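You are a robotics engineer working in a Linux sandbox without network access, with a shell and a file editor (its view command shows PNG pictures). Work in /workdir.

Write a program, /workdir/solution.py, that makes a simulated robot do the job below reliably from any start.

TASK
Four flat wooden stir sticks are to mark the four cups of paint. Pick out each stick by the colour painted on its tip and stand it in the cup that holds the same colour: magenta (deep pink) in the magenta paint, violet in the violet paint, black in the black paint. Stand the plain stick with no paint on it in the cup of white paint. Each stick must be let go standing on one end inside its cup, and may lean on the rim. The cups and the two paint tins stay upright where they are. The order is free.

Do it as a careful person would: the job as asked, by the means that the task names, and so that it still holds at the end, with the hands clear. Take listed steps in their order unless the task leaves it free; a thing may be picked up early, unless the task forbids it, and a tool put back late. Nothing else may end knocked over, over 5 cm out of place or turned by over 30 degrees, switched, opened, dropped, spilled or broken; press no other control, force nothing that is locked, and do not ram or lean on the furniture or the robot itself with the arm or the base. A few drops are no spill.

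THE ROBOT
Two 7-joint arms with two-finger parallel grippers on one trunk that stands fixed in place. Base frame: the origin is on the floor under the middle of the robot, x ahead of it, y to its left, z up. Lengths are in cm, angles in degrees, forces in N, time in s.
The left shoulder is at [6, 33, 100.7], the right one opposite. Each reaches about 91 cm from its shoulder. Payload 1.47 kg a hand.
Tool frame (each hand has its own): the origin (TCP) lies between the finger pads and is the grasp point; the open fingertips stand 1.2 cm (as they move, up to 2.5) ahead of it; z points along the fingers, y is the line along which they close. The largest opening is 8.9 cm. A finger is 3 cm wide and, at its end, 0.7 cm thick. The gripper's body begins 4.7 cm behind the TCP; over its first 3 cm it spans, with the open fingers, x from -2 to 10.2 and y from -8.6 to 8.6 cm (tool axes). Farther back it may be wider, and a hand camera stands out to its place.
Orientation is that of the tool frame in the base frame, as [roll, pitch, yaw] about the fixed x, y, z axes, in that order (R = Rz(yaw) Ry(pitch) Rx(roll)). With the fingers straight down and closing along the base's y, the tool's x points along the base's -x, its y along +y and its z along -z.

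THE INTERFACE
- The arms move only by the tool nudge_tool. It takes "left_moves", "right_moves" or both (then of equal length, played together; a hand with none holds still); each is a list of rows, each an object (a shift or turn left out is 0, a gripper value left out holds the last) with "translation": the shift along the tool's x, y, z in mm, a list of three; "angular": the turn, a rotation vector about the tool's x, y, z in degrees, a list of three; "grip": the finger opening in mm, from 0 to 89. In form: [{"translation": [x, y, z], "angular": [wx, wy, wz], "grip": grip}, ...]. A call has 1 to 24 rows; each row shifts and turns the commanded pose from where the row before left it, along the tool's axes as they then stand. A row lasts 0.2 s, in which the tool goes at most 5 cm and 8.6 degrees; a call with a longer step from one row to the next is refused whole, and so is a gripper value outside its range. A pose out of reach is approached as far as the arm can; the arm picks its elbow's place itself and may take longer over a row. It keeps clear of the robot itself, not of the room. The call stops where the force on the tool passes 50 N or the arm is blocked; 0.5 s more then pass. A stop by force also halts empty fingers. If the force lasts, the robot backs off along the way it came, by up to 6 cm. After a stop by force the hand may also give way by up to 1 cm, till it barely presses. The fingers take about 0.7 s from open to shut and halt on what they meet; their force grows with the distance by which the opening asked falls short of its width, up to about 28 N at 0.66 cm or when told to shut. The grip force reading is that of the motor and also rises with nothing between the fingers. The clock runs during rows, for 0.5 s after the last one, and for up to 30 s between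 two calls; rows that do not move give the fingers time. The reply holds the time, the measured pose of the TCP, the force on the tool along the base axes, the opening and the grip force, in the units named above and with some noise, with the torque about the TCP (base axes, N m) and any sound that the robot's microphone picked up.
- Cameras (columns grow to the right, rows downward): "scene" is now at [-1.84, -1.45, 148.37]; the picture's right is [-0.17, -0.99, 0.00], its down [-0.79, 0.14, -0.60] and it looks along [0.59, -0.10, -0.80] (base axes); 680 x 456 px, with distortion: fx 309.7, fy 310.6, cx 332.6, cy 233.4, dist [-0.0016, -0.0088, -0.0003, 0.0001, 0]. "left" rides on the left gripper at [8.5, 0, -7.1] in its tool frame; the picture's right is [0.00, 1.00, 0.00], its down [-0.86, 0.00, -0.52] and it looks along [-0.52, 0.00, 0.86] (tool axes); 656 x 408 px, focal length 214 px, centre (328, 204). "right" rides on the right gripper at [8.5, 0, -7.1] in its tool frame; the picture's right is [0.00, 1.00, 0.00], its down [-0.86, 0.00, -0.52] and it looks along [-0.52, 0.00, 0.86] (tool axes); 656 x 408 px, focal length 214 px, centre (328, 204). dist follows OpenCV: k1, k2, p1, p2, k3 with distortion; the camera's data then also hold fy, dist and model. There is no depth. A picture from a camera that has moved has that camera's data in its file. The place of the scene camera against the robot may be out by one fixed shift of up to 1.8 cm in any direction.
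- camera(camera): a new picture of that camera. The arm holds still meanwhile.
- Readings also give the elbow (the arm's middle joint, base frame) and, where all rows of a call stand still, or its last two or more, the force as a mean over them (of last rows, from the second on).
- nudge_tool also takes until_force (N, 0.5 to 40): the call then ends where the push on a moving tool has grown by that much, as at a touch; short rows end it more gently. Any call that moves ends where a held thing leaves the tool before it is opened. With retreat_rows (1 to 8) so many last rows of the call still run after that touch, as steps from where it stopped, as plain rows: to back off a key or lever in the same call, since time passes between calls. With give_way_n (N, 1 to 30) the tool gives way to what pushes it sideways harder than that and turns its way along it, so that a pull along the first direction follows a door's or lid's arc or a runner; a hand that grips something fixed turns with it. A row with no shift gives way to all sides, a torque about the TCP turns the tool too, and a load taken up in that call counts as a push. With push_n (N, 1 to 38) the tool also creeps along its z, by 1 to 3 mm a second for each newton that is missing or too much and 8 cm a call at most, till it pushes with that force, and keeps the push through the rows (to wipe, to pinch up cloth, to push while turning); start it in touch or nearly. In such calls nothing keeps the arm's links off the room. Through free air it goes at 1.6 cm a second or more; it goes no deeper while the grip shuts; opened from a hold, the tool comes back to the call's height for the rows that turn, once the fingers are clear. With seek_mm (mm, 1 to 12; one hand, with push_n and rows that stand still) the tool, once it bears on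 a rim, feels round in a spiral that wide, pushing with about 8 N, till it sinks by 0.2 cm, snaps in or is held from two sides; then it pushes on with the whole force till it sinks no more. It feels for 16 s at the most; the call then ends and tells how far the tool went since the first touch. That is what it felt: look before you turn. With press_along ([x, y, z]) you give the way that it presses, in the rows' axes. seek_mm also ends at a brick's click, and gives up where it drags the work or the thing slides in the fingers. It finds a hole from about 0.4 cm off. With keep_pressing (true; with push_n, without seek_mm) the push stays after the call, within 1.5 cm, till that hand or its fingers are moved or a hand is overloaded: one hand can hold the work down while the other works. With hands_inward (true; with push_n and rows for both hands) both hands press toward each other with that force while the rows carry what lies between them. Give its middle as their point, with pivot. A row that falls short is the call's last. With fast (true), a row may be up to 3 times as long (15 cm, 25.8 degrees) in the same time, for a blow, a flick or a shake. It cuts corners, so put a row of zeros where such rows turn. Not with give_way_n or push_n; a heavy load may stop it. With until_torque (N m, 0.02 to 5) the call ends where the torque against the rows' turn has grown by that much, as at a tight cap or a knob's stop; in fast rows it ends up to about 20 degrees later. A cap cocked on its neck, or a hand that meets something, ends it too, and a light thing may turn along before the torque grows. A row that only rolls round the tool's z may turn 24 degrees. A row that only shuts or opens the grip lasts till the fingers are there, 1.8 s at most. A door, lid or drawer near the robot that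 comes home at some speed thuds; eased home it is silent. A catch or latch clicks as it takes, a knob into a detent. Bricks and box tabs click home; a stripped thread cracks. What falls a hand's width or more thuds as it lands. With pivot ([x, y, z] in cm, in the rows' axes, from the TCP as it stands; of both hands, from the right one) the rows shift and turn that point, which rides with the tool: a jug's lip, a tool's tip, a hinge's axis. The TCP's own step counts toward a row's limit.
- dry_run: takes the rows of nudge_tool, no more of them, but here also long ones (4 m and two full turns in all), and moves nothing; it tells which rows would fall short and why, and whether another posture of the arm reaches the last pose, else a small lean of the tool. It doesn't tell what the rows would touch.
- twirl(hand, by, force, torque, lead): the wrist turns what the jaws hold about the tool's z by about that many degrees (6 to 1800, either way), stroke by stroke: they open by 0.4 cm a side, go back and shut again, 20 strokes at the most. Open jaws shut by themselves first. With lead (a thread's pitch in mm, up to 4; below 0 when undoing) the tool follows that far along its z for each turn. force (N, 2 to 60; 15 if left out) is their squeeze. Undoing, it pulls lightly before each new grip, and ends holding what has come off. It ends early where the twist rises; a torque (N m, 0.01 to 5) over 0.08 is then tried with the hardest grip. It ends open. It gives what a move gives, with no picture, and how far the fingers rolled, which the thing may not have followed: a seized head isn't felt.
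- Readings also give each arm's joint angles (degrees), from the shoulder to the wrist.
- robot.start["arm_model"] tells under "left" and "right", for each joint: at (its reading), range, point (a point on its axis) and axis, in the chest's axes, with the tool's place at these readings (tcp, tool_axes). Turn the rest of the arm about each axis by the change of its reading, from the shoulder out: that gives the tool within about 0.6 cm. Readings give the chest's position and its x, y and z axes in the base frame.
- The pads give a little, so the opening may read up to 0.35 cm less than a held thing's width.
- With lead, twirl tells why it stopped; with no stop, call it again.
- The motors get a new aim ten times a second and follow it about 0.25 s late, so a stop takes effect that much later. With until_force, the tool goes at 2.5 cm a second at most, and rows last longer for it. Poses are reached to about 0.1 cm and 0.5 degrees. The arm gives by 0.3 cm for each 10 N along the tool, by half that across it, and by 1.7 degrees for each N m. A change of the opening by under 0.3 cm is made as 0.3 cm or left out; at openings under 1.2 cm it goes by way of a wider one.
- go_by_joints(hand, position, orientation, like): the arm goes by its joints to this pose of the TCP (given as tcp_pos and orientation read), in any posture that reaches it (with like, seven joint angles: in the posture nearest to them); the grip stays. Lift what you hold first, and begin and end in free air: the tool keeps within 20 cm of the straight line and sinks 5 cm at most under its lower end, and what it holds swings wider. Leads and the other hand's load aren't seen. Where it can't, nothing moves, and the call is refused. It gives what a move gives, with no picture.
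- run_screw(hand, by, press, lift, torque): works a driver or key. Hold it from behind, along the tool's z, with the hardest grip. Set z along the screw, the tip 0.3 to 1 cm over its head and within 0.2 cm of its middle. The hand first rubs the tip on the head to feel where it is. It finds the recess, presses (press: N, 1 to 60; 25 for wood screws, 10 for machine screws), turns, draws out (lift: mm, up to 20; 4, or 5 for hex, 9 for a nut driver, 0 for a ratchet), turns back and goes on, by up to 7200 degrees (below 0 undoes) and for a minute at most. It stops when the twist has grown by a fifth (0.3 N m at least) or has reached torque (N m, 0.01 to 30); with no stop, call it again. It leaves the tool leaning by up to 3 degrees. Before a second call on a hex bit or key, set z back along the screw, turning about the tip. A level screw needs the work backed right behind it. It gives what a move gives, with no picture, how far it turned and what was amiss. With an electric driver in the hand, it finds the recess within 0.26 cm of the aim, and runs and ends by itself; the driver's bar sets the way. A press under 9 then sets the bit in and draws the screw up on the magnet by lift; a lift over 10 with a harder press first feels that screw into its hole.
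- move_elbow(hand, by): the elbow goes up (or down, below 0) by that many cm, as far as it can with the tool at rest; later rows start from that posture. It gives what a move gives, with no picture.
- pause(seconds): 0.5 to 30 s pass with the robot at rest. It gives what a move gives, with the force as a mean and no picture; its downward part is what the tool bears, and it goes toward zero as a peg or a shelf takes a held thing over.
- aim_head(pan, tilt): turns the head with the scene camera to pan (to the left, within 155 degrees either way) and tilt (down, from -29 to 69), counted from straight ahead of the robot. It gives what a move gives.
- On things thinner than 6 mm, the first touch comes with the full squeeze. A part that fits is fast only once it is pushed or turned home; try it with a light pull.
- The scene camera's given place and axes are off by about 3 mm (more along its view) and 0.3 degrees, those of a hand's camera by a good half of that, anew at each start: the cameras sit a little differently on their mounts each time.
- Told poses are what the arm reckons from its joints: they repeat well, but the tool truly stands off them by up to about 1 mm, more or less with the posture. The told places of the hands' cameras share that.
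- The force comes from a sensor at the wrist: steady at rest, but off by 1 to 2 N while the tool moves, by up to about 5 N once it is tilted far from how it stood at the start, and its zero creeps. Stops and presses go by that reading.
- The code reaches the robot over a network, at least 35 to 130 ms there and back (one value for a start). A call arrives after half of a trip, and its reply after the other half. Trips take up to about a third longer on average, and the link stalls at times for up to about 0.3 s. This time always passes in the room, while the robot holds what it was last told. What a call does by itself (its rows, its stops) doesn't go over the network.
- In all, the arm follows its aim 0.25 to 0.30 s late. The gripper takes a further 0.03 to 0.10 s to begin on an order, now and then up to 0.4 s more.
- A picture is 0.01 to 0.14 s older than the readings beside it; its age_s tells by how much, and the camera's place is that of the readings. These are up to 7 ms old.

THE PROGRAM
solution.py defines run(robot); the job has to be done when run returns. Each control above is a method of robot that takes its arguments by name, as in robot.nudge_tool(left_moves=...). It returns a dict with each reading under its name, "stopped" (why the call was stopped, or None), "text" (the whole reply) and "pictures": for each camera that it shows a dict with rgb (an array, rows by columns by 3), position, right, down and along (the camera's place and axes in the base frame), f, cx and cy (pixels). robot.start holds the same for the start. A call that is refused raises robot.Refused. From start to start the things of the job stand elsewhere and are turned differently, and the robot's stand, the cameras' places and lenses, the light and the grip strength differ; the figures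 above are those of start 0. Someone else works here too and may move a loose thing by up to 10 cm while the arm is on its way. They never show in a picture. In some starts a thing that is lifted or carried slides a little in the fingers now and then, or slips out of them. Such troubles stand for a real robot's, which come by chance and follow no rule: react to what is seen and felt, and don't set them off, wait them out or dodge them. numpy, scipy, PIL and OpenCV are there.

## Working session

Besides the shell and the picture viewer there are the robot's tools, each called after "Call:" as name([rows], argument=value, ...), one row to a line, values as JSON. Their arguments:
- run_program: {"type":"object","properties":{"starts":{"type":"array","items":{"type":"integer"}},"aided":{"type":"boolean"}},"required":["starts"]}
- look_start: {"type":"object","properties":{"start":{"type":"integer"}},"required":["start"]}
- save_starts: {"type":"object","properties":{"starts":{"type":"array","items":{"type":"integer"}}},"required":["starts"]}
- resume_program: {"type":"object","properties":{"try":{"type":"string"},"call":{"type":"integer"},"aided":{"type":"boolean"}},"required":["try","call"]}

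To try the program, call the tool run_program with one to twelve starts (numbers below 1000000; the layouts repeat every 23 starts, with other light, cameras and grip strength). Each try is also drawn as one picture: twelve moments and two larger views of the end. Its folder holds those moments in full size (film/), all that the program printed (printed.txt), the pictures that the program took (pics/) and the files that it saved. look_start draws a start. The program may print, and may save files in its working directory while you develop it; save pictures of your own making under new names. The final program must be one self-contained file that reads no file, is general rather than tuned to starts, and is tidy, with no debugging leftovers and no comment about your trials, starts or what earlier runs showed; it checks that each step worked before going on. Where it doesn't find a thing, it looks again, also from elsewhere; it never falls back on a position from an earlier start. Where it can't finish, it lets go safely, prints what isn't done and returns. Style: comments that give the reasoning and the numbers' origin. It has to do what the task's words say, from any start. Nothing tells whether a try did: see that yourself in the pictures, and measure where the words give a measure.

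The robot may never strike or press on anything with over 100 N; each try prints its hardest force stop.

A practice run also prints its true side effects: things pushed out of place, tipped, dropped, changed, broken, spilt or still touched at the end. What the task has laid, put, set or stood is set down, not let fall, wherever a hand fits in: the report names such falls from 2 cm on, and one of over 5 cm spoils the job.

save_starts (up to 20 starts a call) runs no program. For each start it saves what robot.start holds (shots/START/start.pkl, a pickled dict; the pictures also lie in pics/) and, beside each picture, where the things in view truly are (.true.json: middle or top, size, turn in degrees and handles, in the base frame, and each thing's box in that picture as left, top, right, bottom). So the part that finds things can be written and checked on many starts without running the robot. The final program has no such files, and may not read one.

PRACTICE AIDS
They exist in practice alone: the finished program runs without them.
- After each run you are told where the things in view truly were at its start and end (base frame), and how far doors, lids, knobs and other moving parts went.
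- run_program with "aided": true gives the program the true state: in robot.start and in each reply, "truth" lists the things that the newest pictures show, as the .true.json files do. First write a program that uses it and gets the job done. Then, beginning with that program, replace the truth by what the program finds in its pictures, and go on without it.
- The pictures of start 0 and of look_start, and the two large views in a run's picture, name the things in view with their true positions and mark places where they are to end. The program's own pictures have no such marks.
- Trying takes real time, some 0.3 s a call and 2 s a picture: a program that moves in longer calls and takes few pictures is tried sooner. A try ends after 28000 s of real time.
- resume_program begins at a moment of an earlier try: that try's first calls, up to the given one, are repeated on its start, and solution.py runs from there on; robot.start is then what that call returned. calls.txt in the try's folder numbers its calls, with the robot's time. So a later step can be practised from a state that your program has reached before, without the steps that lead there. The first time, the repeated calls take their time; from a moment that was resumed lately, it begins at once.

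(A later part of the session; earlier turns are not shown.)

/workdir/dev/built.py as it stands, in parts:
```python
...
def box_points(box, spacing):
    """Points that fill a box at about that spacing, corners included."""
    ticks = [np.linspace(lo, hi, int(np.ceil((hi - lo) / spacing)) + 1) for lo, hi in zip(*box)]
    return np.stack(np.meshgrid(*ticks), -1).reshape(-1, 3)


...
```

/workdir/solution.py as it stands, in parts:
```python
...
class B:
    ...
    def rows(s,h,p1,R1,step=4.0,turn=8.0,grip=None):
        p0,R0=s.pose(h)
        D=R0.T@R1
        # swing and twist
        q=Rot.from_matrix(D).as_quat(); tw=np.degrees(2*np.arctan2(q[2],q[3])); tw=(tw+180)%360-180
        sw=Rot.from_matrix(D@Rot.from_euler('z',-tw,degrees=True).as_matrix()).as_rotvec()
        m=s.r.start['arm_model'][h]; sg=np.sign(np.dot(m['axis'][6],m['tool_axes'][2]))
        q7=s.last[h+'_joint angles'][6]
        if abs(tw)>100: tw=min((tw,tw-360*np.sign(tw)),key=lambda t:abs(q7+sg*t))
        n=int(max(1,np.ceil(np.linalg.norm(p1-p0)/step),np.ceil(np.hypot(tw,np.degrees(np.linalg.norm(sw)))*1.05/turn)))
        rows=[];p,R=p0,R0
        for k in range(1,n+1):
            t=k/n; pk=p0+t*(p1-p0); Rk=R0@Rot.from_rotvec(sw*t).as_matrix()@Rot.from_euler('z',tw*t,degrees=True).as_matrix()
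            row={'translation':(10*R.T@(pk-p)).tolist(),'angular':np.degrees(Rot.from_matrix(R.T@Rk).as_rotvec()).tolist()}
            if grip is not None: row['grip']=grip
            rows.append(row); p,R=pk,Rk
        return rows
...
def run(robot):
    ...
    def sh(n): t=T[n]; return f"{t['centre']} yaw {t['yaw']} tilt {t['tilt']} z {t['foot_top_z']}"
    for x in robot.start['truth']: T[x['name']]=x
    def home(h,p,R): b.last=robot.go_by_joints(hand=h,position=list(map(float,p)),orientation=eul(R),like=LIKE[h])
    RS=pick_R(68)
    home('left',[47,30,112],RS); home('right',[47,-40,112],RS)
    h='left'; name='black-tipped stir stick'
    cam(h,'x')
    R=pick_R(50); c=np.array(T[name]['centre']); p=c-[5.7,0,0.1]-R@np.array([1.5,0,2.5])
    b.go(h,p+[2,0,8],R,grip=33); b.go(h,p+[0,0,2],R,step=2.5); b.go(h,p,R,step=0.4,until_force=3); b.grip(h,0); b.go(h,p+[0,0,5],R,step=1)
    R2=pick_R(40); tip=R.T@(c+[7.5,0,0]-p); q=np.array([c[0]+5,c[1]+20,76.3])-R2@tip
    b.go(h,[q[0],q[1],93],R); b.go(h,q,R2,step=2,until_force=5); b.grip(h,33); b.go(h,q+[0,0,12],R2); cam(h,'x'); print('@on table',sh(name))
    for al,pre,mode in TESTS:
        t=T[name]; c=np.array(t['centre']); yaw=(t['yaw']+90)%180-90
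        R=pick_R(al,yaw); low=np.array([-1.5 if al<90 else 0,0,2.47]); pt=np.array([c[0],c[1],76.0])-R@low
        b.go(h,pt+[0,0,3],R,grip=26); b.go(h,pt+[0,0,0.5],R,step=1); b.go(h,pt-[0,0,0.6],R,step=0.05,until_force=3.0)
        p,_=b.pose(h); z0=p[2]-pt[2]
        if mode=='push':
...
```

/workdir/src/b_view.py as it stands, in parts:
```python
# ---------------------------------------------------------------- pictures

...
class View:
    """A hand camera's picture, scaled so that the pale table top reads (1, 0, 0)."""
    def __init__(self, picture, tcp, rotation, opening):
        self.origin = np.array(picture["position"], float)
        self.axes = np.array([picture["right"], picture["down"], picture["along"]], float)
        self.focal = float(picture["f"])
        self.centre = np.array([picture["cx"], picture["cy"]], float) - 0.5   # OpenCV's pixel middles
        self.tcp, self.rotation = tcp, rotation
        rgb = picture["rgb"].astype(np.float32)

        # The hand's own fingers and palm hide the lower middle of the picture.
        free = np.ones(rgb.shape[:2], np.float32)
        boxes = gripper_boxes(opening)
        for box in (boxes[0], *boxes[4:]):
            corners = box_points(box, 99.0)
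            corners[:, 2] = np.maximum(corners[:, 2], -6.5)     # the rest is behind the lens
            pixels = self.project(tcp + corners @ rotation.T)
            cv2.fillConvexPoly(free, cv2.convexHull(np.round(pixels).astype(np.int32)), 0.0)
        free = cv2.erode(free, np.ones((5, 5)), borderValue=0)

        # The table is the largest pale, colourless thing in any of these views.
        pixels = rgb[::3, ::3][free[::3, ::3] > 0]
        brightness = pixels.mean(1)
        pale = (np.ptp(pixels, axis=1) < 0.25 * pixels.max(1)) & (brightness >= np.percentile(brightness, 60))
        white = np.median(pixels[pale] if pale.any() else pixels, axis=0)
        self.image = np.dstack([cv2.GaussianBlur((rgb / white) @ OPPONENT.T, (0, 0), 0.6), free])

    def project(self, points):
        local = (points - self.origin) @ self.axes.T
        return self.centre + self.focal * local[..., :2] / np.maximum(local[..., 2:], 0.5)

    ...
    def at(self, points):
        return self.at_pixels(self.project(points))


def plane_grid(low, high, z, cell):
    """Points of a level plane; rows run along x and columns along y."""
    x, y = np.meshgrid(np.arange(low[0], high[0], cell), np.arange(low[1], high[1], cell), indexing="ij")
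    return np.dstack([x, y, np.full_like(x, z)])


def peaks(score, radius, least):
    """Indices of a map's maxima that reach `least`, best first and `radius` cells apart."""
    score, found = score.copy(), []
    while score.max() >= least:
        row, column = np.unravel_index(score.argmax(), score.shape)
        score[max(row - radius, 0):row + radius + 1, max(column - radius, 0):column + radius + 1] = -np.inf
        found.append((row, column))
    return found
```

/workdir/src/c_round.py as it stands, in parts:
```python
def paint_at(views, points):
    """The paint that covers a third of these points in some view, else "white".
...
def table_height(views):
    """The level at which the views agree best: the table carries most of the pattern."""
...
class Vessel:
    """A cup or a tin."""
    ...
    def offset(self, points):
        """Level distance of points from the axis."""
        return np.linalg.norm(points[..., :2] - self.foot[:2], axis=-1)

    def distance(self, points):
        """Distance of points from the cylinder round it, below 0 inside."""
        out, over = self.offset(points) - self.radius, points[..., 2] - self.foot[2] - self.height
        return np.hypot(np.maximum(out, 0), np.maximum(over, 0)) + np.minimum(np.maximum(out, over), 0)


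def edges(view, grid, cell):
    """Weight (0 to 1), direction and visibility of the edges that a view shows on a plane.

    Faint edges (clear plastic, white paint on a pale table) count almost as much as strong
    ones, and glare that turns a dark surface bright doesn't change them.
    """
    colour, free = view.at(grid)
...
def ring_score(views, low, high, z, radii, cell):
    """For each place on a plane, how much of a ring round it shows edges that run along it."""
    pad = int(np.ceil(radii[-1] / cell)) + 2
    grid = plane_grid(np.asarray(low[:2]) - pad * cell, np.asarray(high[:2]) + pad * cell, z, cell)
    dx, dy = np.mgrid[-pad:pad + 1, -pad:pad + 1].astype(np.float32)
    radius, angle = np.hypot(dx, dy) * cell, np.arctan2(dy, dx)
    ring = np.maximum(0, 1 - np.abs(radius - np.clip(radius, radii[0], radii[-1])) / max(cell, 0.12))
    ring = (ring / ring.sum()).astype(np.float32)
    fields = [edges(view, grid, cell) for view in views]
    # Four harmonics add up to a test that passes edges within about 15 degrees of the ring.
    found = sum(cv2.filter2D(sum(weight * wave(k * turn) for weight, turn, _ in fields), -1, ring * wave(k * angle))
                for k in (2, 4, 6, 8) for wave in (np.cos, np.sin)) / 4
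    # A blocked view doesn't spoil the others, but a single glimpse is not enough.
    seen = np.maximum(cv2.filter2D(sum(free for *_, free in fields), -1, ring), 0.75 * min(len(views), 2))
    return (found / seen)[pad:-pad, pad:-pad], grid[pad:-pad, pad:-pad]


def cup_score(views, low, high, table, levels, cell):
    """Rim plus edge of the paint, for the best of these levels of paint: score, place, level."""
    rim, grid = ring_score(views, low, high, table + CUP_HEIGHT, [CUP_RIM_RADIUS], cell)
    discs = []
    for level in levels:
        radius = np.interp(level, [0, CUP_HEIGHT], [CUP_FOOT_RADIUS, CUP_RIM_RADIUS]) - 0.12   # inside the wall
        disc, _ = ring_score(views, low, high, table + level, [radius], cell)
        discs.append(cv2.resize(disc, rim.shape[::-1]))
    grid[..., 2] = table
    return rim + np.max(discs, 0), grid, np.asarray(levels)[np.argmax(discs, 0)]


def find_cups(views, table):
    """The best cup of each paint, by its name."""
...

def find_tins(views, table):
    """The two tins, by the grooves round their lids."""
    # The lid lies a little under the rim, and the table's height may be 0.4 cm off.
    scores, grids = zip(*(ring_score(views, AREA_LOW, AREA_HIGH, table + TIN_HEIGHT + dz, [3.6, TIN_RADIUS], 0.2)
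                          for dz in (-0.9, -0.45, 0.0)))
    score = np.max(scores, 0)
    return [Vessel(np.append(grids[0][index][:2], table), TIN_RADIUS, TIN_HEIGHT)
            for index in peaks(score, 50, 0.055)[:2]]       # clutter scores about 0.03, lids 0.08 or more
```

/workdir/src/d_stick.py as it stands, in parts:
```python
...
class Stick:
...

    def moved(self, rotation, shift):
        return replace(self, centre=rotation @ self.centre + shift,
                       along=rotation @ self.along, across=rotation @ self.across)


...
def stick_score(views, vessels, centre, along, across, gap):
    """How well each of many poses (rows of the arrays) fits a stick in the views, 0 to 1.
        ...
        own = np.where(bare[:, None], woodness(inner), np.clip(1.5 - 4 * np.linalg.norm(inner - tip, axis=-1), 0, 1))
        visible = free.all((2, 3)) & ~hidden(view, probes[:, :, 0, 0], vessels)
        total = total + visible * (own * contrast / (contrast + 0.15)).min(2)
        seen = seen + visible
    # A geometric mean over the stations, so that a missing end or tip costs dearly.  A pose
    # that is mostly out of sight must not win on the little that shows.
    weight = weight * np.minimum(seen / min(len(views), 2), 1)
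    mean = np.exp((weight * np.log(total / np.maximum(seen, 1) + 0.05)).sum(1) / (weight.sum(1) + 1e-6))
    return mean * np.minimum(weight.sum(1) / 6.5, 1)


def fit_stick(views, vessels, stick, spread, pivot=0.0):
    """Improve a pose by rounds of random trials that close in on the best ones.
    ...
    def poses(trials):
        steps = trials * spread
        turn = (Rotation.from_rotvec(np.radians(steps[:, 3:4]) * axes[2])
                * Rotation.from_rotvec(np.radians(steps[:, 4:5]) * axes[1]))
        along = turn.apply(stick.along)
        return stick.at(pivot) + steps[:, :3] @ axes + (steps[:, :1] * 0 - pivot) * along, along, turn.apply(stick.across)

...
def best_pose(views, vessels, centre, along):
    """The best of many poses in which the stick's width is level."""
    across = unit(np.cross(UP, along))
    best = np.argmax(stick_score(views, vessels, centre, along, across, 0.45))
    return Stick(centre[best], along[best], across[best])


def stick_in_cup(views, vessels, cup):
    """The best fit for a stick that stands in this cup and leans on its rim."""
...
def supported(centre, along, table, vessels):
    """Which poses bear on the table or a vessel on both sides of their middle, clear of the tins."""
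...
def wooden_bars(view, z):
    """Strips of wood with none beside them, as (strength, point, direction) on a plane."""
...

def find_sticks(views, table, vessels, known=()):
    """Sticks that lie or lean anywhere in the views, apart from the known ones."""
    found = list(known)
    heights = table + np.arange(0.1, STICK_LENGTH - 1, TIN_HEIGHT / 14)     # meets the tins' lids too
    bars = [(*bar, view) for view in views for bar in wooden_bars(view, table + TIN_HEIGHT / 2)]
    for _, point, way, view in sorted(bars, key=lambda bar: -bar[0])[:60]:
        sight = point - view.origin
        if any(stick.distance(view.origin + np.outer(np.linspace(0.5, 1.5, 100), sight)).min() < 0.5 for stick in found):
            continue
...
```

```bash
cd /workdir; cat > src/a_head.py <<'E'
"""Stand four stir sticks in the cups of paint that match their tips.

A stick is pinched by its edges near one end, with the fingers slanted against
it.  Tipping the hand then points the stick down at nearly the lean in which it
rests in a cup, so that it can be set on the cup's floor and let go there.
Everything is measured with the hand cameras, and again just before each touch.

Lengths are in cm, angles in degrees, forces in N, all in the base frame.
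"""
from dataclasses import dataclass, replace
from itertools import product

import cv2
import numpy as np
from scipy.spatial.transform import Rotation

# Sizes of the things.  Their places, and the table's height, are measured.
STICK_LENGTH, STICK_WIDTH, STICK_THICKNESS = 15.0, 1.8, 0.2
TIN_RADIUS, TIN_HEIGHT = 5.4, 11.8
CUP_HEIGHT, CUP_RIM_RADIUS, CUP_FOOT_RADIUS = 7.1, 3.5, 2.5
CUP_FLOOR = 0.4                     # inner floor above the table
PAINTS = ("magenta", "violet", "black", "white")    # "white" also names the plain stick

# A stick rests with its foot against one wall and its face on the opposite rim, which
# makes 38 degrees from upright.  It is set down 0.5 cm short of both, so as not to shove
# the light cup, and has only that little way to settle.
REST_LEAN, REST_FOOT = 38.0, 2.15
SET_LEAN, SET_FOOT = 32.5, 1.65

AREA_LOW, AREA_HIGH = (28.0, -70.0), (78.0, 56.0)   # where the arms can work
SURE = 0.5                          # least score of a stick; clear ones get 0.65 to 0.9

# The gripper, in tool axes.
FINGER_TIP = 2.47                   # nearly shut fingers end this far ahead of the TCP
FINGER_HALF = 1.5                   # half a finger's breadth
FULLY_OPEN = 8.9
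UP = np.array([0.0, 0.0, 1.0])


class Trouble(Exception):
    """A step didn't work out: the hand withdraws, and the job looks again."""


def unit(v):
    return v / np.linalg.norm(v, axis=-1, keepdims=True)


def heading(angle):
    return np.array([np.cos(np.radians(angle)), np.sin(np.radians(angle)), 0.0])


def bearing(v):
    return float(np.degrees(np.arctan2(v[1], v[0])))


def wrap(angle):
    return (angle + 180.0) % 360.0 - 180.0


def gripper_boxes(opening):
    """Boxes (low corner, high corner) round the hand, in tool axes."""
    boxes = [((-13.0, -13.0, -31.0), (13.0, 13.0, -19.0)),  # wrist, whichever way it is bent
             ((-3.8, -5.0, -19.0), (3.8, 5.0, -8.0)),       # body
             ((2.0, -2.3, -11.0), (10.2, 2.3, -4.7)),       # camera
             ((-2.0, -5.0, -8.0), (2.0, 5.0, -4.7))]        # palm
    # The fingers swing on 5.5 cm links, so the tips draw back as they open.
    tip = FINGER_TIP - 5.5 + np.sqrt(5.5 ** 2 - (opening / 2 - 0.9) ** 2)
    # A finger thickens in steps from its 0.7 cm tip to its linkage.
    for thickness, front, back in ((4.1, 5.0, 11.0), (2.6, 3.6, 5.0), (1.4, 1.6, 3.6), (0.75, 0.0, 1.6)):
        for side in (-1, 1):
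            inner, outer = side * opening / 2, side * (opening / 2 + thickness)
            boxes.append(((-FINGER_HALF, min(inner, outer), tip - back),
                          (FINGER_HALF, max(inner, outer), tip - front)))
    return np.array(boxes)


def corners(box):
    return np.array(list(product(*zip(*box))))


E
python - <<'E'
s=open('/workdir/src/b_view.py').read()
s=s.replace('''        boxes = gripper_boxes(opening)
        for box in (boxes[0], *boxes[4:]):
            corners = box_points(box, 99.0)
            corners[:, 2] = np.maximum(corners[:, 2], -6.5)     # the rest is behind the lens
            pixels = self.project(tcp + corners @ rotation.T)
''','''        for box in gripper_boxes(opening)[3:]:
            ahead = np.maximum(corners(box), (-np.inf, -np.inf, -6.5))      # the rest is behind the lens
            pixels = self.project(tcp + ahead @ rotation.T)
''').replace("        self.tcp, self.rotation = tcp, rotation\n","")
open('/workdir/src/b_view.py','w').write(s)

s=open('/workdir/src/c_round.py').read()
s=s.replace('''        return np.hypot(np.maximum(out, 0), np.maximum(over, 0)) + np.minimum(np.maximum(out, over), 0)
''','''        return np.hypot(np.maximum(out, 0), np.maximum(over, 0)) + np.minimum(np.maximum(out, over), 0)

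    def outline(self):
        """Points on that cylinder's top and wall."""
        rings = [(share * self.radius, self.height) for share in (0.3, 0.55, 0.8)]
        rings += [(self.radius, height) for height in np.arange(self.height, 0, -1.5)]
        ways = np.array([heading(angle) for angle in range(0, 360, 6)])
        return np.vstack([self.foot + radius * ways + height * UP for radius, height in rings])
''')
old=s[s.index("def cup_score"):s.index("def find_tins")]
new='''def find_cups(views, table, low=AREA_LOW, high=AREA_HIGH, levels=np.arange(1.5, 6.6, 0.5), cell=0.2):
    """Cups, best first: a rim with the edge of the paint at one of these levels below it."""
    rim, grid = ring_score(views, low, high, table + CUP_HEIGHT, [CUP_RIM_RADIUS], cell)
    radii = np.interp(levels, [0, CUP_HEIGHT], [CUP_FOOT_RADIUS, CUP_RIM_RADIUS]) - 0.12    # inside the wall
    discs = np.array([ring_score(views, low, high, table + level, [radius], cell)[0]
                      for level, radius in zip(levels, radii)])
    cups = []
    for index in peaks(rim + discs.max(0), round(6 / cell), 0.24):      # clutter scores up to 0.2, cups 0.4 to 0.7
        foot, level = np.append(grid[index][:2], table), levels[discs.argmax(0)[index]]
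        paint = paint_at(views, plane_grid(foot - 1.6, foot + 1.6, table + level, 0.3))
        cups.append(Vessel(foot, CUP_RIM_RADIUS, CUP_HEIGHT, paint, level))
    return cups


'''
s=s.replace(old,new)
s=s.replace('''    grid = plane_grid(np.asarray(low[:2]) - pad * cell, np.asarray(high[:2]) + pad * cell, z, cell)
    dx, dy = np.mgrid[-pad''','''    grid = plane_grid(low, high, z, cell, pad)
    dx, dy = np.mgrid[-pad''')
open('/workdir/src/c_round.py','w').write(s)
s=open('/workdir/src/b_view.py').read()
old=s[s.index("def plane_grid"):s.index("def peaks")]
new='''def plane_grid(low, high, z, cell, pad=0):
    """Points of a level plane, with `pad` more cells all round; rows run along x, columns along y."""
    ticks = [low[k] + cell * np.arange(-pad, round((high[k] - low[k]) / cell) + 1 + pad) for k in (0, 1)]
    x, y = np.meshgrid(*ticks, indexing="ij")
    return np.dstack([x, y, np.full_like(x, z)])


'''
s=s.replace(old,new)
open('/workdir/src/b_view.py','w').write(s)

s=open('/workdir/src/d_stick.py').read()
s=s.replace("return mean * np.minimum(weight.sum(1) / 6.5, 1)","return mean * np.interp(weight.sum(1), [0, 6.5, 15], [0, 0.85, 1])")
s=s.replace("(steps[:, :1] * 0 - pivot) * along","-pivot * along").replace("@ axes + -pivot","@ axes - pivot")
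s=s.replace('''    def moved(self, rotation, shift):''','''    def outline(self):
        return np.vstack([self.at(np.linspace(-0.5, 0.5, 38) * STICK_LENGTH, side * STICK_WIDTH / 2) for side in (-1, 0, 1)])

    def levelled(self):
        """One that slopes by under 6 degrees lies flat; the rest is measuring error."""
        if abs(self.along[2]) > 0.1:
            return self
        way = bearing(self.along)
        return replace(self, along=heading(way), across=heading(way + 90))

    def stands_in(self, cup):
        """Its lower end is on the cup's floor and its upper end stands out above the rim."""
        low, high = sorted(self.at(np.array([-0.5, 0.5]) * STICK_LENGTH), key=lambda end: end[2])
        return cup.offset(low) < cup.radius and low[2] < cup.foot[2] + 2 and high[2] > cup.foot[2] + cup.height + 2

    def moved(self, rotation, shift):''')
old=s[s.index("def find_sticks"):]
new='''def stick_on_bar(views, table, vessels, view, point, way):
    """The best fit for a stick that shows as this bar in one of the views, if there is any.

    The bar fixes the plane through the lens that holds the stick.  All heights of its two
    ends are tried, both ways round, and each part of the wood as the bar's middle.
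    """
    heights = table + np.arange(0.1, STICK_LENGTH - 1, TIN_HEIGHT / 14)     # meets the tins' lids too
    bare, tip, middle, sign = (part.ravel() for part in np.meshgrid(heights, heights, np.arange(-5, 5.1), (-1, 1)))
    sight, rise = point - view.origin, (tip - bare) / STICK_LENGTH
    upward = -unit(sight - (sight @ way) * way)
    climb = np.clip(rise / upward[2], -1, 1)
    along = np.outer(sign * np.sqrt(1 - climb ** 2), way) + np.outer(climb, upward)
    on_bar = view.origin + np.outer(((bare + tip) / 2 + middle * rise - view.origin[2]) / sight[2], sight)
    centre = on_bar - middle[:, None] * along
    possible = supported(centre, along, table, vessels)
    if not possible.any():
        return None
    return fit_stick(views, vessels, best_pose(views, vessels, centre[possible], along[possible]), (0.7, 0.5, 0.5, 4, 3))


def find_sticks(views, table, vessels, known):
    """Sticks that stand, lie or lean anywhere in the views, apart from the known ones; best first."""
    found = list(known)

    def is_new(stick):
        return (stick is not None and stick.score > SURE
                and supported(stick.centre[None], stick.along[None], table, vessels)[0]
                and all(other.distance(stick.at(np.array([-4, 0, 4]))).max() > 0.8 for other in found))

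    for cup in (vessel for vessel in vessels if vessel.paint):
        stick = stick_in_cup(views, vessels, cup)
        if is_new(stick):
            found.append(stick)         # its tip is under the paint, so its colour stays open
    bars = [(*bar, view) for view in views for bar in wooden_bars(view, table + TIN_HEIGHT / 2)]
    for _, point, way, view in sorted(bars, key=lambda bar: -bar[0])[:80]:
        ray = view.origin + np.outer(np.linspace(0.5, 1.5, 100), point - view.origin)
        if all(stick.distance(ray).min() > 0.5 for stick in found):
            stick = stick_on_bar(views, table, vessels, view, point, way)
            if is_new(stick):
                found.append(replace(stick, paint=paint_at(views, stick.at(np.linspace(5.2, 6.9, 8)))))
    return sorted(found[len(known):], key=lambda stick: -stick.score)


'''
s=s.replace(old,new)
open('/workdir/src/d_stick.py','w').write(s)
E
cat > src/e_arm.py <<'E'
# ---------------------------------------------------------------- the arms

@dataclass
class Pose:
    """A pose of the hand in which the fingers close along a level line."""
    tcp: np.ndarray
    azimuth: float                  # the way that the camera's side of the hand faces
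    pitch: float                    # of the fingers below that way; 90 is straight down

    @property
    def rotation(self):
        cos, sin = np.cos(np.radians(self.pitch)), np.sin(np.radians(self.pitch))
        way = heading(self.azimuth)
        return np.column_stack([sin * way + cos * UP, heading(self.azimuth - 90), cos * way - sin * UP])

    def shifted(self, shift):
        return replace(self, tcp=self.tcp + shift)

    def at_height(self, z):
        return self.shifted((z - self.tcp[2]) * UP)


class Arm:
    # Elbow up and the last joint in the middle of its range, for a hand that faces ahead.
    EASY_JOINTS = [10, -30, -5, 135, -5, 60, 5]

    def __init__(self, robot, hand):
        self.robot, self.hand, self.readings = robot, hand, robot.start
        self.side = 1 if hand == "left" else -1
        self.shoulder = (np.array(robot.start["chest position"])
                         + np.array(robot.start["arm_model"][hand]["point"][0]) @ np.array(robot.start["chest axes"]))

    @property
    def tcp(self):
        return np.array(self.readings[f"{self.hand}_tcp_pos"], float)

    @property
    def rotation(self):
        return Rotation.from_euler("xyz", self.readings[f"{self.hand}_orientation"], degrees=True).as_matrix()

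    @property
    def opening(self):
        return self.readings[f"{self.hand}_width"]

    @property
    def pose(self):
        x, y, _ = self.rotation.T
        azimuth = bearing(y) + 90
        return Pose(self.tcp, azimuth, np.degrees(np.arctan2(x @ heading(azimuth), x[2])))

    def has_stick(self):
        return abs(self.opening - STICK_WIDTH) < 0.4       # the pads give by up to 0.35 cm

    def rows(self, poses, step, turn):
        """Rows that lead from where the hand is through these poses."""
        def unwound(pose):
            # The wrist's stop lies where the camera faces the shoulder: never turn through that.
            outward = bearing(pose.tcp - self.shoulder)
            return np.array([*pose.tcp, outward + wrap(pose.azimuth - outward), pose.pitch])

        rows, tcp, rotation = [], self.tcp, self.rotation
        stops = [unwound(pose) for pose in (self.pose, *poses)]
        for start, end in zip(stops, stops[1:]):
            count = np.ceil(max(np.linalg.norm((end - start)[:3]) / step, np.linalg.norm((end - start)[3:]) / turn, 1))
            for values in np.linspace(start, end, int(count) + 1)[1:]:
                pose = Pose(values[:3], *values[3:])
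                rows.append({"translation": (10 * (pose.tcp - tcp) @ rotation).tolist(),
                             "angular": Rotation.from_matrix(rotation.T @ pose.rotation).as_rotvec(degrees=True).tolist()})
                tcp, rotation = pose.tcp, pose.rotation
        return rows

    def reaches(self, *poses):
        for pose in poses:
            # By the arm's model the wrist lies 24.6 cm behind the TCP and 7.6 cm aside, and
            # gets 65 cm from the shoulder.  This spares the question for hopeless poses.
            x, y, z = (pose.tcp - self.shoulder) @ pose.rotation - (0, 0, 24.6)
            if np.hypot(np.hypot(x, y) - 7.6, z) > 64:
                return False
        try:
            return "every row is in reach" in self.robot.dry_run(**{f"{self.hand}_moves": self.rows(poses, 15, 25)})["text"]
        except self.robot.Refused:
            return False

    def move(self, pose, step=3.5, touch=None):
        """Go straight to a pose, `step` cm a row.  With `touch` (N), stop at a touch and say so."""
        guard = {"until_force": touch} if touch else {}
        rows = self.rows([pose], step, 7.0)
        for first in range(0, len(rows), 24):
            self.readings = self.robot.nudge_tool(**{f"{self.hand}_moves": rows[first:first + 24]}, **guard)
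            stopped = self.readings["stopped"]
            if stopped and touch and "as much as was asked" in stopped:
                return True
            if stopped:
                raise Trouble(stopped)
        if np.linalg.norm(self.tcp - pose.tcp) > 1.0:
            raise Trouble(f"the {self.hand} hand fell short of its aim")
        return False

    def feel_way(self, pose):
        """Go to a pose among the things.  3 N lies just above the force reading's error in motion."""
        if self.move(pose, 0.8, touch=3.0):
            raise Trouble(f"the {self.hand} hand met something on its way")

    def settle_at(self, pose):
        """Go to a pose high above the table, and bring the joints into their easy posture."""
        orientation = Rotation.from_matrix(pose.rotation).as_euler("xyz", degrees=True)
        try:
            self.readings = self.robot.go_by_joints(hand=self.hand, position=pose.tcp.tolist(),
                                                    orientation=orientation.tolist(), like=self.EASY_JOINTS)
        except self.robot.Refused:
            self.move(pose)

    def grip(self, opening):
        self.readings = self.robot.nudge_tool(**{f"{self.hand}_moves": [{"grip": 10 * opening}]})

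    def look(self):
        picture = self.robot.camera(camera=self.hand)["pictures"][self.hand]
        return View(picture, self.tcp, self.rotation, self.opening)


def clearance(pose, opening, table, things, lifts):
    """The least room round the hand at these heights over a pose.

    The bulkier a part, the less exact its box, so more room is asked for it.
    """
    boxes = gripper_boxes(opening)
    allowance = np.array([1.0, 1.0, 1.0, 1.0, 0.4, 0.4, 0.2, 0.2, 0.0, 0.0, 0.0, 0.0])
    points = np.vstack([thing.outline() for thing in things])
    points = points[np.linalg.norm(points - pose.tcp, axis=1) < 30]
    lowest = np.array([(corners(box) @ pose.rotation[2]).min() for box in boxes])
    room = (pose.tcp[2] + min(lifts) + lowest - table - allowance).min()
    for lift in lifts:
        local = ((points - pose.tcp - lift * UP) @ pose.rotation)[:, None]
        gaps = np.linalg.norm(local - np.clip(local, boxes[:, 0], boxes[:, 1]), axis=2) - allowance
        room = gaps.min(initial=room)
    return room


@dataclass
class Grasp:
    """A pinch on a stick's edges, with one corner of the fingertips level with its underside."""
    end: int                        # -1 is the bare end, +1 the painted one
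    slant: float                    # between the fingers and the stick
    inset: float                    # of that corner from the end
    deep: bool
    opening: float

    def pose(self, stick):
        # Where the end is free below, the upper corner goes to the stick and the whole pad holds
        # it.  Else the lower corner stands on what the stick lies on: a flat fingertip would ride
        # over the 2 mm edge.
        corner = np.array([FINGER_HALF if self.deep else -FINGER_HALF, 0, FINGER_TIP])
        forward = -self.end * stick.along
        pose = Pose(stick.at(self.end * (STICK_LENGTH / 2 - self.inset)) - STICK_THICKNESS / 2 * UP,
                    bearing(forward), self.slant - np.degrees(np.arcsin(forward[2])))
        return pose.shifted(-pose.rotation @ corner)

    def held(self, stick):
        """The stick in tool axes, once it is in the fingers."""
        pose = self.pose(stick)
        return stick.moved(pose.rotation.T, -pose.tcp @ pose.rotation)

    @property
    def cost(self):
        """Best: the clean end, the whole pad, a slant at which the camera sees the far end well."""
        return 6 * (self.end > 0) + 3 * (not self.deep) + abs(self.slant - 46) / 10 + abs(self.inset - 2) / 2 - self.opening


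# The sticks lie 2.2 cm apart: opened to 3.3 cm, a 0.7 cm finger goes down the middle of that gap.
OPENINGS = (3.3, 2.6)
GRASPS = [Grasp(end, slant, 1.8, True, opening) for end, slant, opening in product((-1, 1), (46, 50, 56), OPENINGS)]
GRASPS += [Grasp(end, slant, inset, False, opening)
           for end, slant, inset, opening in product((-1, 1), (50, 58, 66, 74), (2.0, 3.0, 4.0, 5.0), OPENINGS)]


def setting_pose(held, cup, azimuth):
    """The pose in which the held stick's free end stands on the cup's floor."""
    down = held.along * np.sign(held.along @ held.centre)
    pose = Pose(np.zeros(3), azimuth, np.degrees(np.arctan2(down[0], down[2])) + 90 - SET_LEAN)
    foot = cup.foot + CUP_FLOOR * UP + SET_FOOT * heading(bearing(pose.rotation @ down))
    return pose.shifted(foot - pose.rotation @ (held.centre + STICK_LENGTH / 2 * down))


E
cat > src/f_job.py <<'E'
# ---------------------------------------------------------------- the job

# The hands look down from this far out from the robot's middle, two places each; at that
# height their pictures overlap and cover the whole area.
LOOKOUTS = {"left": (32.0, 8.0), "right": (-40.0, -15.0)}
LOOKOUT_X, LOOKOUT_Z, LOOKOUT_PITCH = 47.0, 112.0, 68.0
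LOOKOUT_SHIFTS = ((0, 0, 0), (8, -7, -2), (-3, 7, 0), (13, 3, -3))     # to look again from elsewhere
# A held stick hangs up to 16 cm under the TCP, and tins and standing sticks are 12.2 cm tall.
CARRY = 29.5
# From this far beyond its place the camera sees the stick's tip beside the cup, not on paint
# of its own colour.
STAND_OFF = 4.5
TRIES = 6


class Job:
    def __init__(self, robot):
        self.robot = robot
        self.arms = [Arm(robot, "left"), Arm(robot, "right")]
        self.table, self.views = None, []
        self.tins, self.cups, self.sticks = [], {}, {}
        self.decoys = []            # other things that look like a stick
        self.placed = set()         # paints whose stick was set down and seen to stand
        self.arm = None             # the arm at work
        self.held = None            # the stick in its hand, in tool axes
        self.source = None          # the pose in which it was picked up

    @property
    def vessels(self):
        return [*self.tins, *self.cups.values()]

    def things_but(self, paint):
        return [*self.vessels, *(stick for name, stick in self.sticks.items() if name != paint)]

    def missing(self):
        in_hand = self.held.paint if self.held else None
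        return [paint for paint in PAINTS if paint not in self.sticks and paint != in_hand]

    # ------------------------------------------------------------ looking

    def lookout(self, arm, index=0, shift=(0, 0, 0)):
        return Pose(np.array([LOOKOUT_X, LOOKOUTS[arm.hand][index], LOOKOUT_Z]) + shift, 0.0, LOOKOUT_PITCH)

    def survey(self):
        """Look over the table, from other places too while anything is missing."""
        first = self.table is None
        for shift in LOOKOUT_SHIFTS:
            self.views = []
            for arm in self.arms:
                for index in (1, 0):
                    arm.move(self.lookout(arm, index, shift))
                    self.views.append(arm.look())
            if first:
                self.table, self.tins, self.cups, self.sticks = table_height(self.views), [], {}, {}
            self.update_vessels()
            spare = self.update_sticks(first)
            if len(self.tins) == 2 and len(self.cups) == len(PAINTS) and not self.missing():
                break
        if first:
            self.decoys = spare

    def update_vessels(self):
        tins = find_tins(self.views, self.table)
        if len(tins) >= len(self.tins):
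            self.tins = tins
        # A cup that has stayed is the same cup, even if a stick now hides much of its paint.
        cups = find_cups(self.views, self.table)
        stayed = {paint: replace(old, foot=cup.foot) for cup in cups for paint, old in self.cups.items()
                  if old.offset(cup.foot) < 1.5}
        others = {cup.paint: cup for cup in reversed(cups) if all(old.offset(cup.foot) > 6 for old in stayed.values())}
        self.cups = {**self.cups, **others, **stayed}

    def update_sticks(self, first):
        """Confirm the known sticks and search for the rest.  Returns the finds left over."""
        for paint, old in list(self.sticks.items()):
            self.sticks[paint] = fit_stick(self.views, self.vessels, old, (0.4, 0.4, 0.4, 3, 3))
            if self.sticks[paint].score < SURE:
                del self.sticks[paint]
        finds = []
        if self.missing():
            finds = find_sticks(self.views, self.table, self.vessels, [*self.sticks.values(), *self.decoys])
        for rule in (lambda stick, paint: paint in self.placed and stick.stands_in(self.cups[paint]),
                     lambda stick, paint: stick.paint == paint,
                     # The one stick that went astray needs no readable tip.
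                     lambda stick, paint: not first and len(self.missing()) == 1 and stick.paint in (None, "white")):
            for paint in self.missing():
                index = next((k for k, stick in enumerate(finds) if rule(stick, paint)), None)
                if index is not None:
                    self.sticks[paint] = replace(finds.pop(index), paint=paint)
        self.placed = {paint for paint in self.placed
                       if paint not in self.sticks or self.sticks[paint].stands_in(self.cups[paint])}
        return finds

    def measure_stick(self, paint, views):
        """Refit a stick before it is touched; the last view has to show it where it was."""
        stick = self.sticks[paint].levelled()
        stick = fit_stick(views, self.vessels, stick, (0.4, 0.4, 0.4, 2, 2 if stick.along[2] else 0))
        if stick_score(views[-1:], self.vessels, stick.centre[None], stick.along[None], stick.across[None], 0.45)[0] < SURE:
            raise Trouble(f"the {paint} stick is not where it was")
        self.sticks[paint] = stick
        return stick

    def measure_held(self, view):
        """Refit the stick in the hand: it may have slid, or drooped about the pinch."""
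        arm = self.arm
        stick = self.held.moved(arm.rotation, arm.tcp)
        pinch = (np.array([0, 0, FINGER_TIP]) - self.held.centre) @ self.held.along
        fit = fit_stick([view], [], stick, (0.6, 0.1, 0.2, 1, 3), pinch)
        if fit.score < 0.75:
            fit = max(fit, fit_stick([view], [], stick, (1.5, 0.15, 0.5, 2, 15), pinch), key=lambda one: one.score)
        if fit.score < SURE:
            raise Trouble("the stick in the hand can't be made out")
        self.held = fit.moved(arm.rotation.T, -arm.tcp @ arm.rotation)

    def measure_cup(self, paint, view):
        old = self.cups[paint]
        cups = find_cups([view], self.table, old.foot - 2, old.foot + 2, old.level + np.array([-0.5, 0, 0.5]), 0.1)
        if not cups or cups[0].paint not in (paint, "white"):       # glare may whiten it
            raise Trouble(f"the cup of {paint} paint is not where it was")
        self.cups[paint] = replace(old, foot=cups[0].foot)
        return old.offset(cups[0].foot)

    # ------------------------------------------------------------ planning

    def setting_azimuth(self, arm, held):
        """Which way to lean the stick so that the hand has room and reach, or None."""
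        cup, things = self.cups[held.paint], self.things_but(held.paint)
        options = []
        for azimuth in range(-160, 181, 20):
            pose = setting_pose(held, cup, azimuth)
            beyond = pose.shifted(STAND_OFF * heading(azimuth) + (CUP_HEIGHT + 1) * UP)
            stick = np.vstack([held.moved(one.rotation, one.tcp).outline() for one in (pose, beyond)])
            room = min(clearance(pose, OPENINGS[0], self.table, things, (0, 4, 8)),
                       clearance(beyond, STICK_WIDTH, self.table, things, (0, 4)),
                       *(thing.distance(stick).min() for thing in things if thing is not cup))
            if room > 0.3:
                # Facing ahead, the wrist is far from its stops and the sticks end side by side.
                options.append((abs(azimuth) / 60 - min(room, 2.5), azimuth, pose, beyond))
        for _, azimuth, pose, beyond in sorted(options, key=lambda option: option[0]):
            if arm.reaches(beyond.at_height(self.table + CARRY), beyond, pose):
                return azimuth
        return None

    def choose_grasp(self, paint):
        """The arm and grasp with room round the fingers that can also set the stick in its cup."""
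        stick, things = self.sticks[paint].levelled(), self.things_but(paint)
        options = []
        for grasp in GRASPS:
            pose = grasp.pose(stick)
            # The last 0.9 cm are left to the sense of touch, as the fingers may end on the support.
            room = clearance(pose, grasp.opening, self.table, things, (0.9, 2, 4, 7, 11, 16))
            if room > 0.4:
                for arm in self.arms:
                    stretch = max(np.linalg.norm(place - arm.shoulder) for place in (stick.centre, self.cups[paint].foot))
                    options.append((grasp.cost - min(room, 0.8) + stretch / 4, arm, grasp, pose))
        for _, arm, grasp, pose in sorted(options, key=lambda option: option[0]):
            if (arm.reaches(pose.at_height(self.table + CARRY), pose)
                    and self.setting_azimuth(arm, grasp.held(stick)) is not None):
                return arm, grasp
        raise Trouble(f"no grasp on the {paint} stick has room and reach")

    # ------------------------------------------------------------ handling

    def pick(self, paint):
        arm, grasp = self.choose_grasp(paint)
        self.arm = arm
        arm.grip(grasp.opening)
        arm.move(grasp.pose(self.sticks[paint].levelled()).at_height(self.table + CARRY))
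        above = arm.look()
        stick = self.measure_stick(paint, [*self.views, above])
        arm.feel_way(grasp.pose(stick).shifted(3 * UP))
        stick = self.measure_stick(paint, [above, arm.look()])

        pose = grasp.pose(stick)
        arm.feel_way(pose.shifted(1.0 * UP))
        if grasp.deep:
            arm.move(pose, 0.2, touch=3.0)          # a touch on the tin's edge is deep enough too
        else:
            arm.move(pose.shifted(-0.8 * UP), 0.05, touch=3.0)
        arm.grip(0)
        if not arm.has_stick():
            arm.grip(grasp.opening)
            raise Trouble(f"the fingers missed the {paint} stick")
        self.held, self.source = grasp.held(self.sticks.pop(paint)), arm.pose
        arm.move(self.source.shifted(3 * UP), 1.0)
        arm.move(self.source.at_height(self.table + CARRY), 2.5)

    def stand(self, paint):
        arm = self.arm
        azimuth = self.setting_azimuth(arm, self.held)
        if azimuth is None:
            self.put_back()
            raise Trouble(f"the {arm.hand} hand can't get at the cup of {paint} paint")

        def aim(lift, beyond=0.0):
            return setting_pose(self.held, self.cups[paint], azimuth).shifted(lift * UP + beyond * heading(azimuth))

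        def measure():
            view = arm.look()
            if not arm.has_stick():
                raise Trouble(f"the {paint} stick has slipped out")
            self.measure_held(view)
            self.measure_cup(paint, view)

        arm.move(aim(0, STAND_OFF).at_height(self.table + CARRY), 2.5)
        measure()
        arm.feel_way(aim(CUP_HEIGHT + 1, STAND_OFF))
        measure()
        arm.feel_way(aim(CUP_HEIGHT + 1))
        arm.feel_way(aim(1.2))
        # Half a millimetre a row keeps the reading steady enough to feel 1 N from the floor.
        arm.move(aim(-0.9), 0.05, touch=1.0)
        if self.measure_cup(paint, arm.look()) > 1.0:
            raise Trouble(f"the cup of {paint} paint has moved")

        # Let go, and back off along the stick, which sinks away from the hand onto the rim.
        arm.grip(OPENINGS[0])
        self.held = None
        lean = np.radians(SET_LEAN)
        away = arm.pose.shifted(6 * np.cos(lean) * UP + (2 - 6 * np.sin(lean)) * heading(azimuth))
        arm.move(away, 1.5)
        arm.move(away.shifted(STAND_OFF * heading(azimuth)).at_height(self.table + CARRY))
        self.placed.add(paint)
        stick = stick_in_cup([arm.look()], self.vessels, self.cups[paint])
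        if stick.score < SURE or not stick.stands_in(self.cups[paint]):
            raise Trouble(f"the {paint} stick isn't seen to stand in its cup")
        self.sticks[paint] = replace(stick, paint=paint)

    def put_back(self):
        """Lay the held stick down where it was picked up."""
        arm = self.arm
        arm.move(self.source.at_height(self.table + CARRY), 2.5)
        arm.move(self.source, 0.4, touch=3.0)
        arm.grip(OPENINGS[0])
        self.held = None

    def withdraw(self):
        """Take the working hand straight up, out of the things, and then aside."""
        arm = self.arm
        if arm is None:
            return
        try:
            arm.move(arm.pose.at_height(max(self.table + CARRY, arm.tcp[2])), 2.0)
            arm.move(self.lookout(arm))
        except Trouble as trouble:
            print(f"While withdrawing: {trouble}.")
        arm.settle_at(self.lookout(arm))
        if not arm.has_stick():
            self.held = None
        if not self.held:
            arm.grip(FULLY_OPEN)
            self.arm = None

    def next_paint(self, tries):
        """What is in the hand; else the least tried, farthest cup first, so no stick passes a marked cup."""
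        if self.held:
            return self.held.paint
        ready = [paint for paint in self.sticks if paint in self.cups and paint not in self.placed and tries[paint] < TRIES]
        return min(ready, default=None, key=lambda paint: (tries[paint], -self.cups[paint].offset(self.sticks[paint].centre)))

    def work(self):
        for arm in self.arms:
            arm.settle_at(self.lookout(arm))
        self.survey()
        tries = dict.fromkeys(PAINTS, 0)
        while paint := self.next_paint(tries):
            tries[paint] += 1
            troubled = False
            try:
                if tries[paint] > TRIES:
                    self.put_back()
                    raise Trouble(f"giving up the {paint} stick")
                if not self.held:
                    self.pick(paint)
                self.stand(paint)
            except (Trouble, self.robot.Refused) as trouble:
                print(f"Looking again: {trouble}.")
                troubled = True
            self.withdraw()
            if troubled or not self.next_paint(tries):
                self.survey()


def run(robot):
    job = Job(robot)
    job.work()
    undone = [paint for paint in PAINTS if paint not in job.placed or paint not in job.sticks]
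    print(f"Not done: no stick stands in the {', '.join(undone)} paint." if undone else "All four sticks stand in their cups.")
E
cat > dev/tail.py <<'E'


# ======== development logging (not part of the final file)
import pickle as _pk, time as _time, traceback as _tb
np.set_printoptions(precision=2,suppress=True,linewidth=200)
LOG=[]; TRUTH={}
NAME={'magenta':'magenta-tipped stir stick','violet':'violet-tipped stir stick','black':'black-tipped stir stick','white':'spare stir stick'}
def _sd(s): return '%s sc %.2f c %s yaw %.1f rise %.1f'%(s.paint,s.score,s.centre,bearing(s.along),np.degrees(np.arcsin(np.clip(s.along[2],-1,1))))
def _err(s,paint):
    t=TRUTH.get(NAME[paint])
    return '' if not t else ' ERR %s true yaw %s tilt %s'%(s.centre-t['centre'],t['yaw'],t['tilt'])
def _look(self):
    import sys
    rep=self.robot.camera(camera=self.hand); pic=rep['pictures'][self.hand]
    for t in rep.get('truth') or []: TRUTH[t['name']]=t
    f=sys._getframe(1)
    LOG.append(dict(tag=f.f_code.co_name,cam=self.hand,pic=pic,truth=rep.get('truth'),read={k:v for k,v in self.readings.items() if k not in('pictures','truth','text')}))
    return View(pic,self.tcp,self.rotation,self.opening)
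Arm.look=_look
def _wrap(cls,name,after):
    old=getattr(cls,name)
    def new(self,*a,**k):
        try: r=old(self,*a,**k)
        except Trouble as e:
            print('   !',name,e,'pic',len(LOG)-1); raise
        after(self,r,*a,**k); return r
    setattr(cls,name,new)
def _mv(s,r,pose,step=3.5,touch=None):
    if VERBOSE or r or touch==1.0: print(f"   t={s.readings['t']} {s.hand} move step {step} touch {touch}->{r} at {s.tcp} err {s.tcp-pose.tcp} az {pose.azimuth:.0f} pitch {pose.pitch:.0f} q={np.round(s.readings[s.hand+'_joint angles']).astype(int)} el={s.readings[s.hand+'_elbow']} F={s.readings[s.hand+'_contact_force']} w={s.opening}")
_wrap(Arm,'move',_mv)
_wrap(Job,'measure_stick',lambda s,r,p,v: print('  stick',len(LOG)-1,_sd(r),_err(r,p)))
def _h(s,r,v):
    w=s.held.moved(s.arm.rotation,s.arm.tcp); print('  held',len(LOG)-1,'tool',s.held.centre,'slant %.1f'%np.degrees(np.arctan(s.held.along[0]/s.held.along[2])),_sd(w),_err(w,w.paint))
_wrap(Job,'measure_held',_h)
def _c(s,r,p,v):
    t=TRUTH.get(f'cup of {p} paint'); print('  cup',len(LOG)-1,p,s.cups[p].foot,'shift %.2f'%r,'' if not t else 'ERR %s'%(s.cups[p].foot[:2]-t['centre'][:2]))
_wrap(Job,'measure_cup',_c)
def _s(s,r):
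    print('SURVEY',len(LOG)-1,'table %.1f'%s.table,'tins',*[t.foot[:2] for t in s.tins],'cups',*[(k,c.foot[:2],float(c.level)) for k,c in s.cups.items()],'placed',s.placed,'decoys',len(s.decoys))
    for p,k in s.sticks.items(): print('    ',_sd(k),_err(k,p))
_wrap(Job,'survey',_s)
_wrap(Job,'choose_grasp',lambda s,r,p: print('GRASP',p,r[0].hand,r[1]))
_wrap(Job,'setting_azimuth',lambda s,r,a,h: print('  azimuth',a.hand,r))
_wrap(Job,'stand',lambda s,r,p: print('STOOD',len(LOG)-1,_sd(s.sticks[p]),_err(s.sticks[p],p)))
_run=run
VERBOSE=False
def run(robot):
    t=_time.time()
    try: _run(robot)
    except Exception: print(_tb.format_exc())
    print('REAL %.0f s'%(_time.time()-t))
    _pk.dump(LOG,open('log.pkl','wb')); print('\n'*3000)
E
cat > dev/mk.sh <<'E'
#!/bin/bash
# usage: mk.sh [extra dev files]   (no args "final" -> clean)
cd /workdir
if [ "$1" = final ]; then cat src/*.py > solution.py; else cat src/*.py dev/tail.py "$@" > solution.py; fi
python -m py_compile solution.py && wc -l solution.py
E
chmod +x dev/mk.sh; echo "VERBOSE=True" > /tmp/v.py; dev/mk.sh /tmp/v.py; python -m pyflakes solution.py 2>/dev/null | head
```

```text
1006 solution.py
```

Call:
run_program(starts=[0], aided=true)

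```text
start 0: the program ran to its end; ended at 226 s after 139 calls; force stops 0; side effects: none; picture: runs/009_start0/film.png
truly, at the start (base frame, cm): magenta-tipped stir stick middle [55.0, 31.5, 87.9], turned 0.0 degrees; cup of magenta paint middle [53.3, 17.3, 79.6], turned 77.0 degrees; violet-tipped stir stick middle [53.0, -40.5, 87.9], turned 0.0 degrees; cup of violet paint middle [53.0, -11.7, 79.6], turned -134.0 degrees; black-tipped stir stick middle [55.3, 27.5, 87.9], turned 0.0 degrees; cup of black paint middle [53.0, 3.7, 79.6], turned 136.0 degrees; spare stir stick middle [53.3, -44.5, 87.9], turned 0.0 degrees; cup of white paint middle [53.2, -29.1, 79.6], turned 58.0 degrees; primer tin middle [55.3, 30.0, 81.9], turned -90.0 degrees; wood stain tin middle [53.3, -42.0, 81.9], turned -90.0 degrees
truly, at the end (base frame, cm): magenta-tipped stir stick middle [50.9, 17.1, 82.4], turned 0.0 degrees; cup of magenta paint middle [53.3, 17.3, 79.6], turned 77.0 degrees; violet-tipped stir stick middle [50.6, -11.7, 82.4], turned 1.0 degrees; cup of violet paint middle [53.0, -11.7, 79.6], turned -134.0 degrees; black-tipped stir stick middle [50.5, 3.8, 82.4], turned 1.0 degrees; cup of black paint middle [53.0, 3.7, 79.6], turned 136.0 degrees; spare stir stick middle [50.9, -28.2, 82.4], turned 161.0 degrees; cup of white paint middle [53.2, -29.1, 79.6], turned 58.0 degrees; wood stain tin middle [53.3, -42.0, 81.9], turned -90.0 degrees; primer tin middle [55.3, 30.0, 81.9], turned -90.0 degrees
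```

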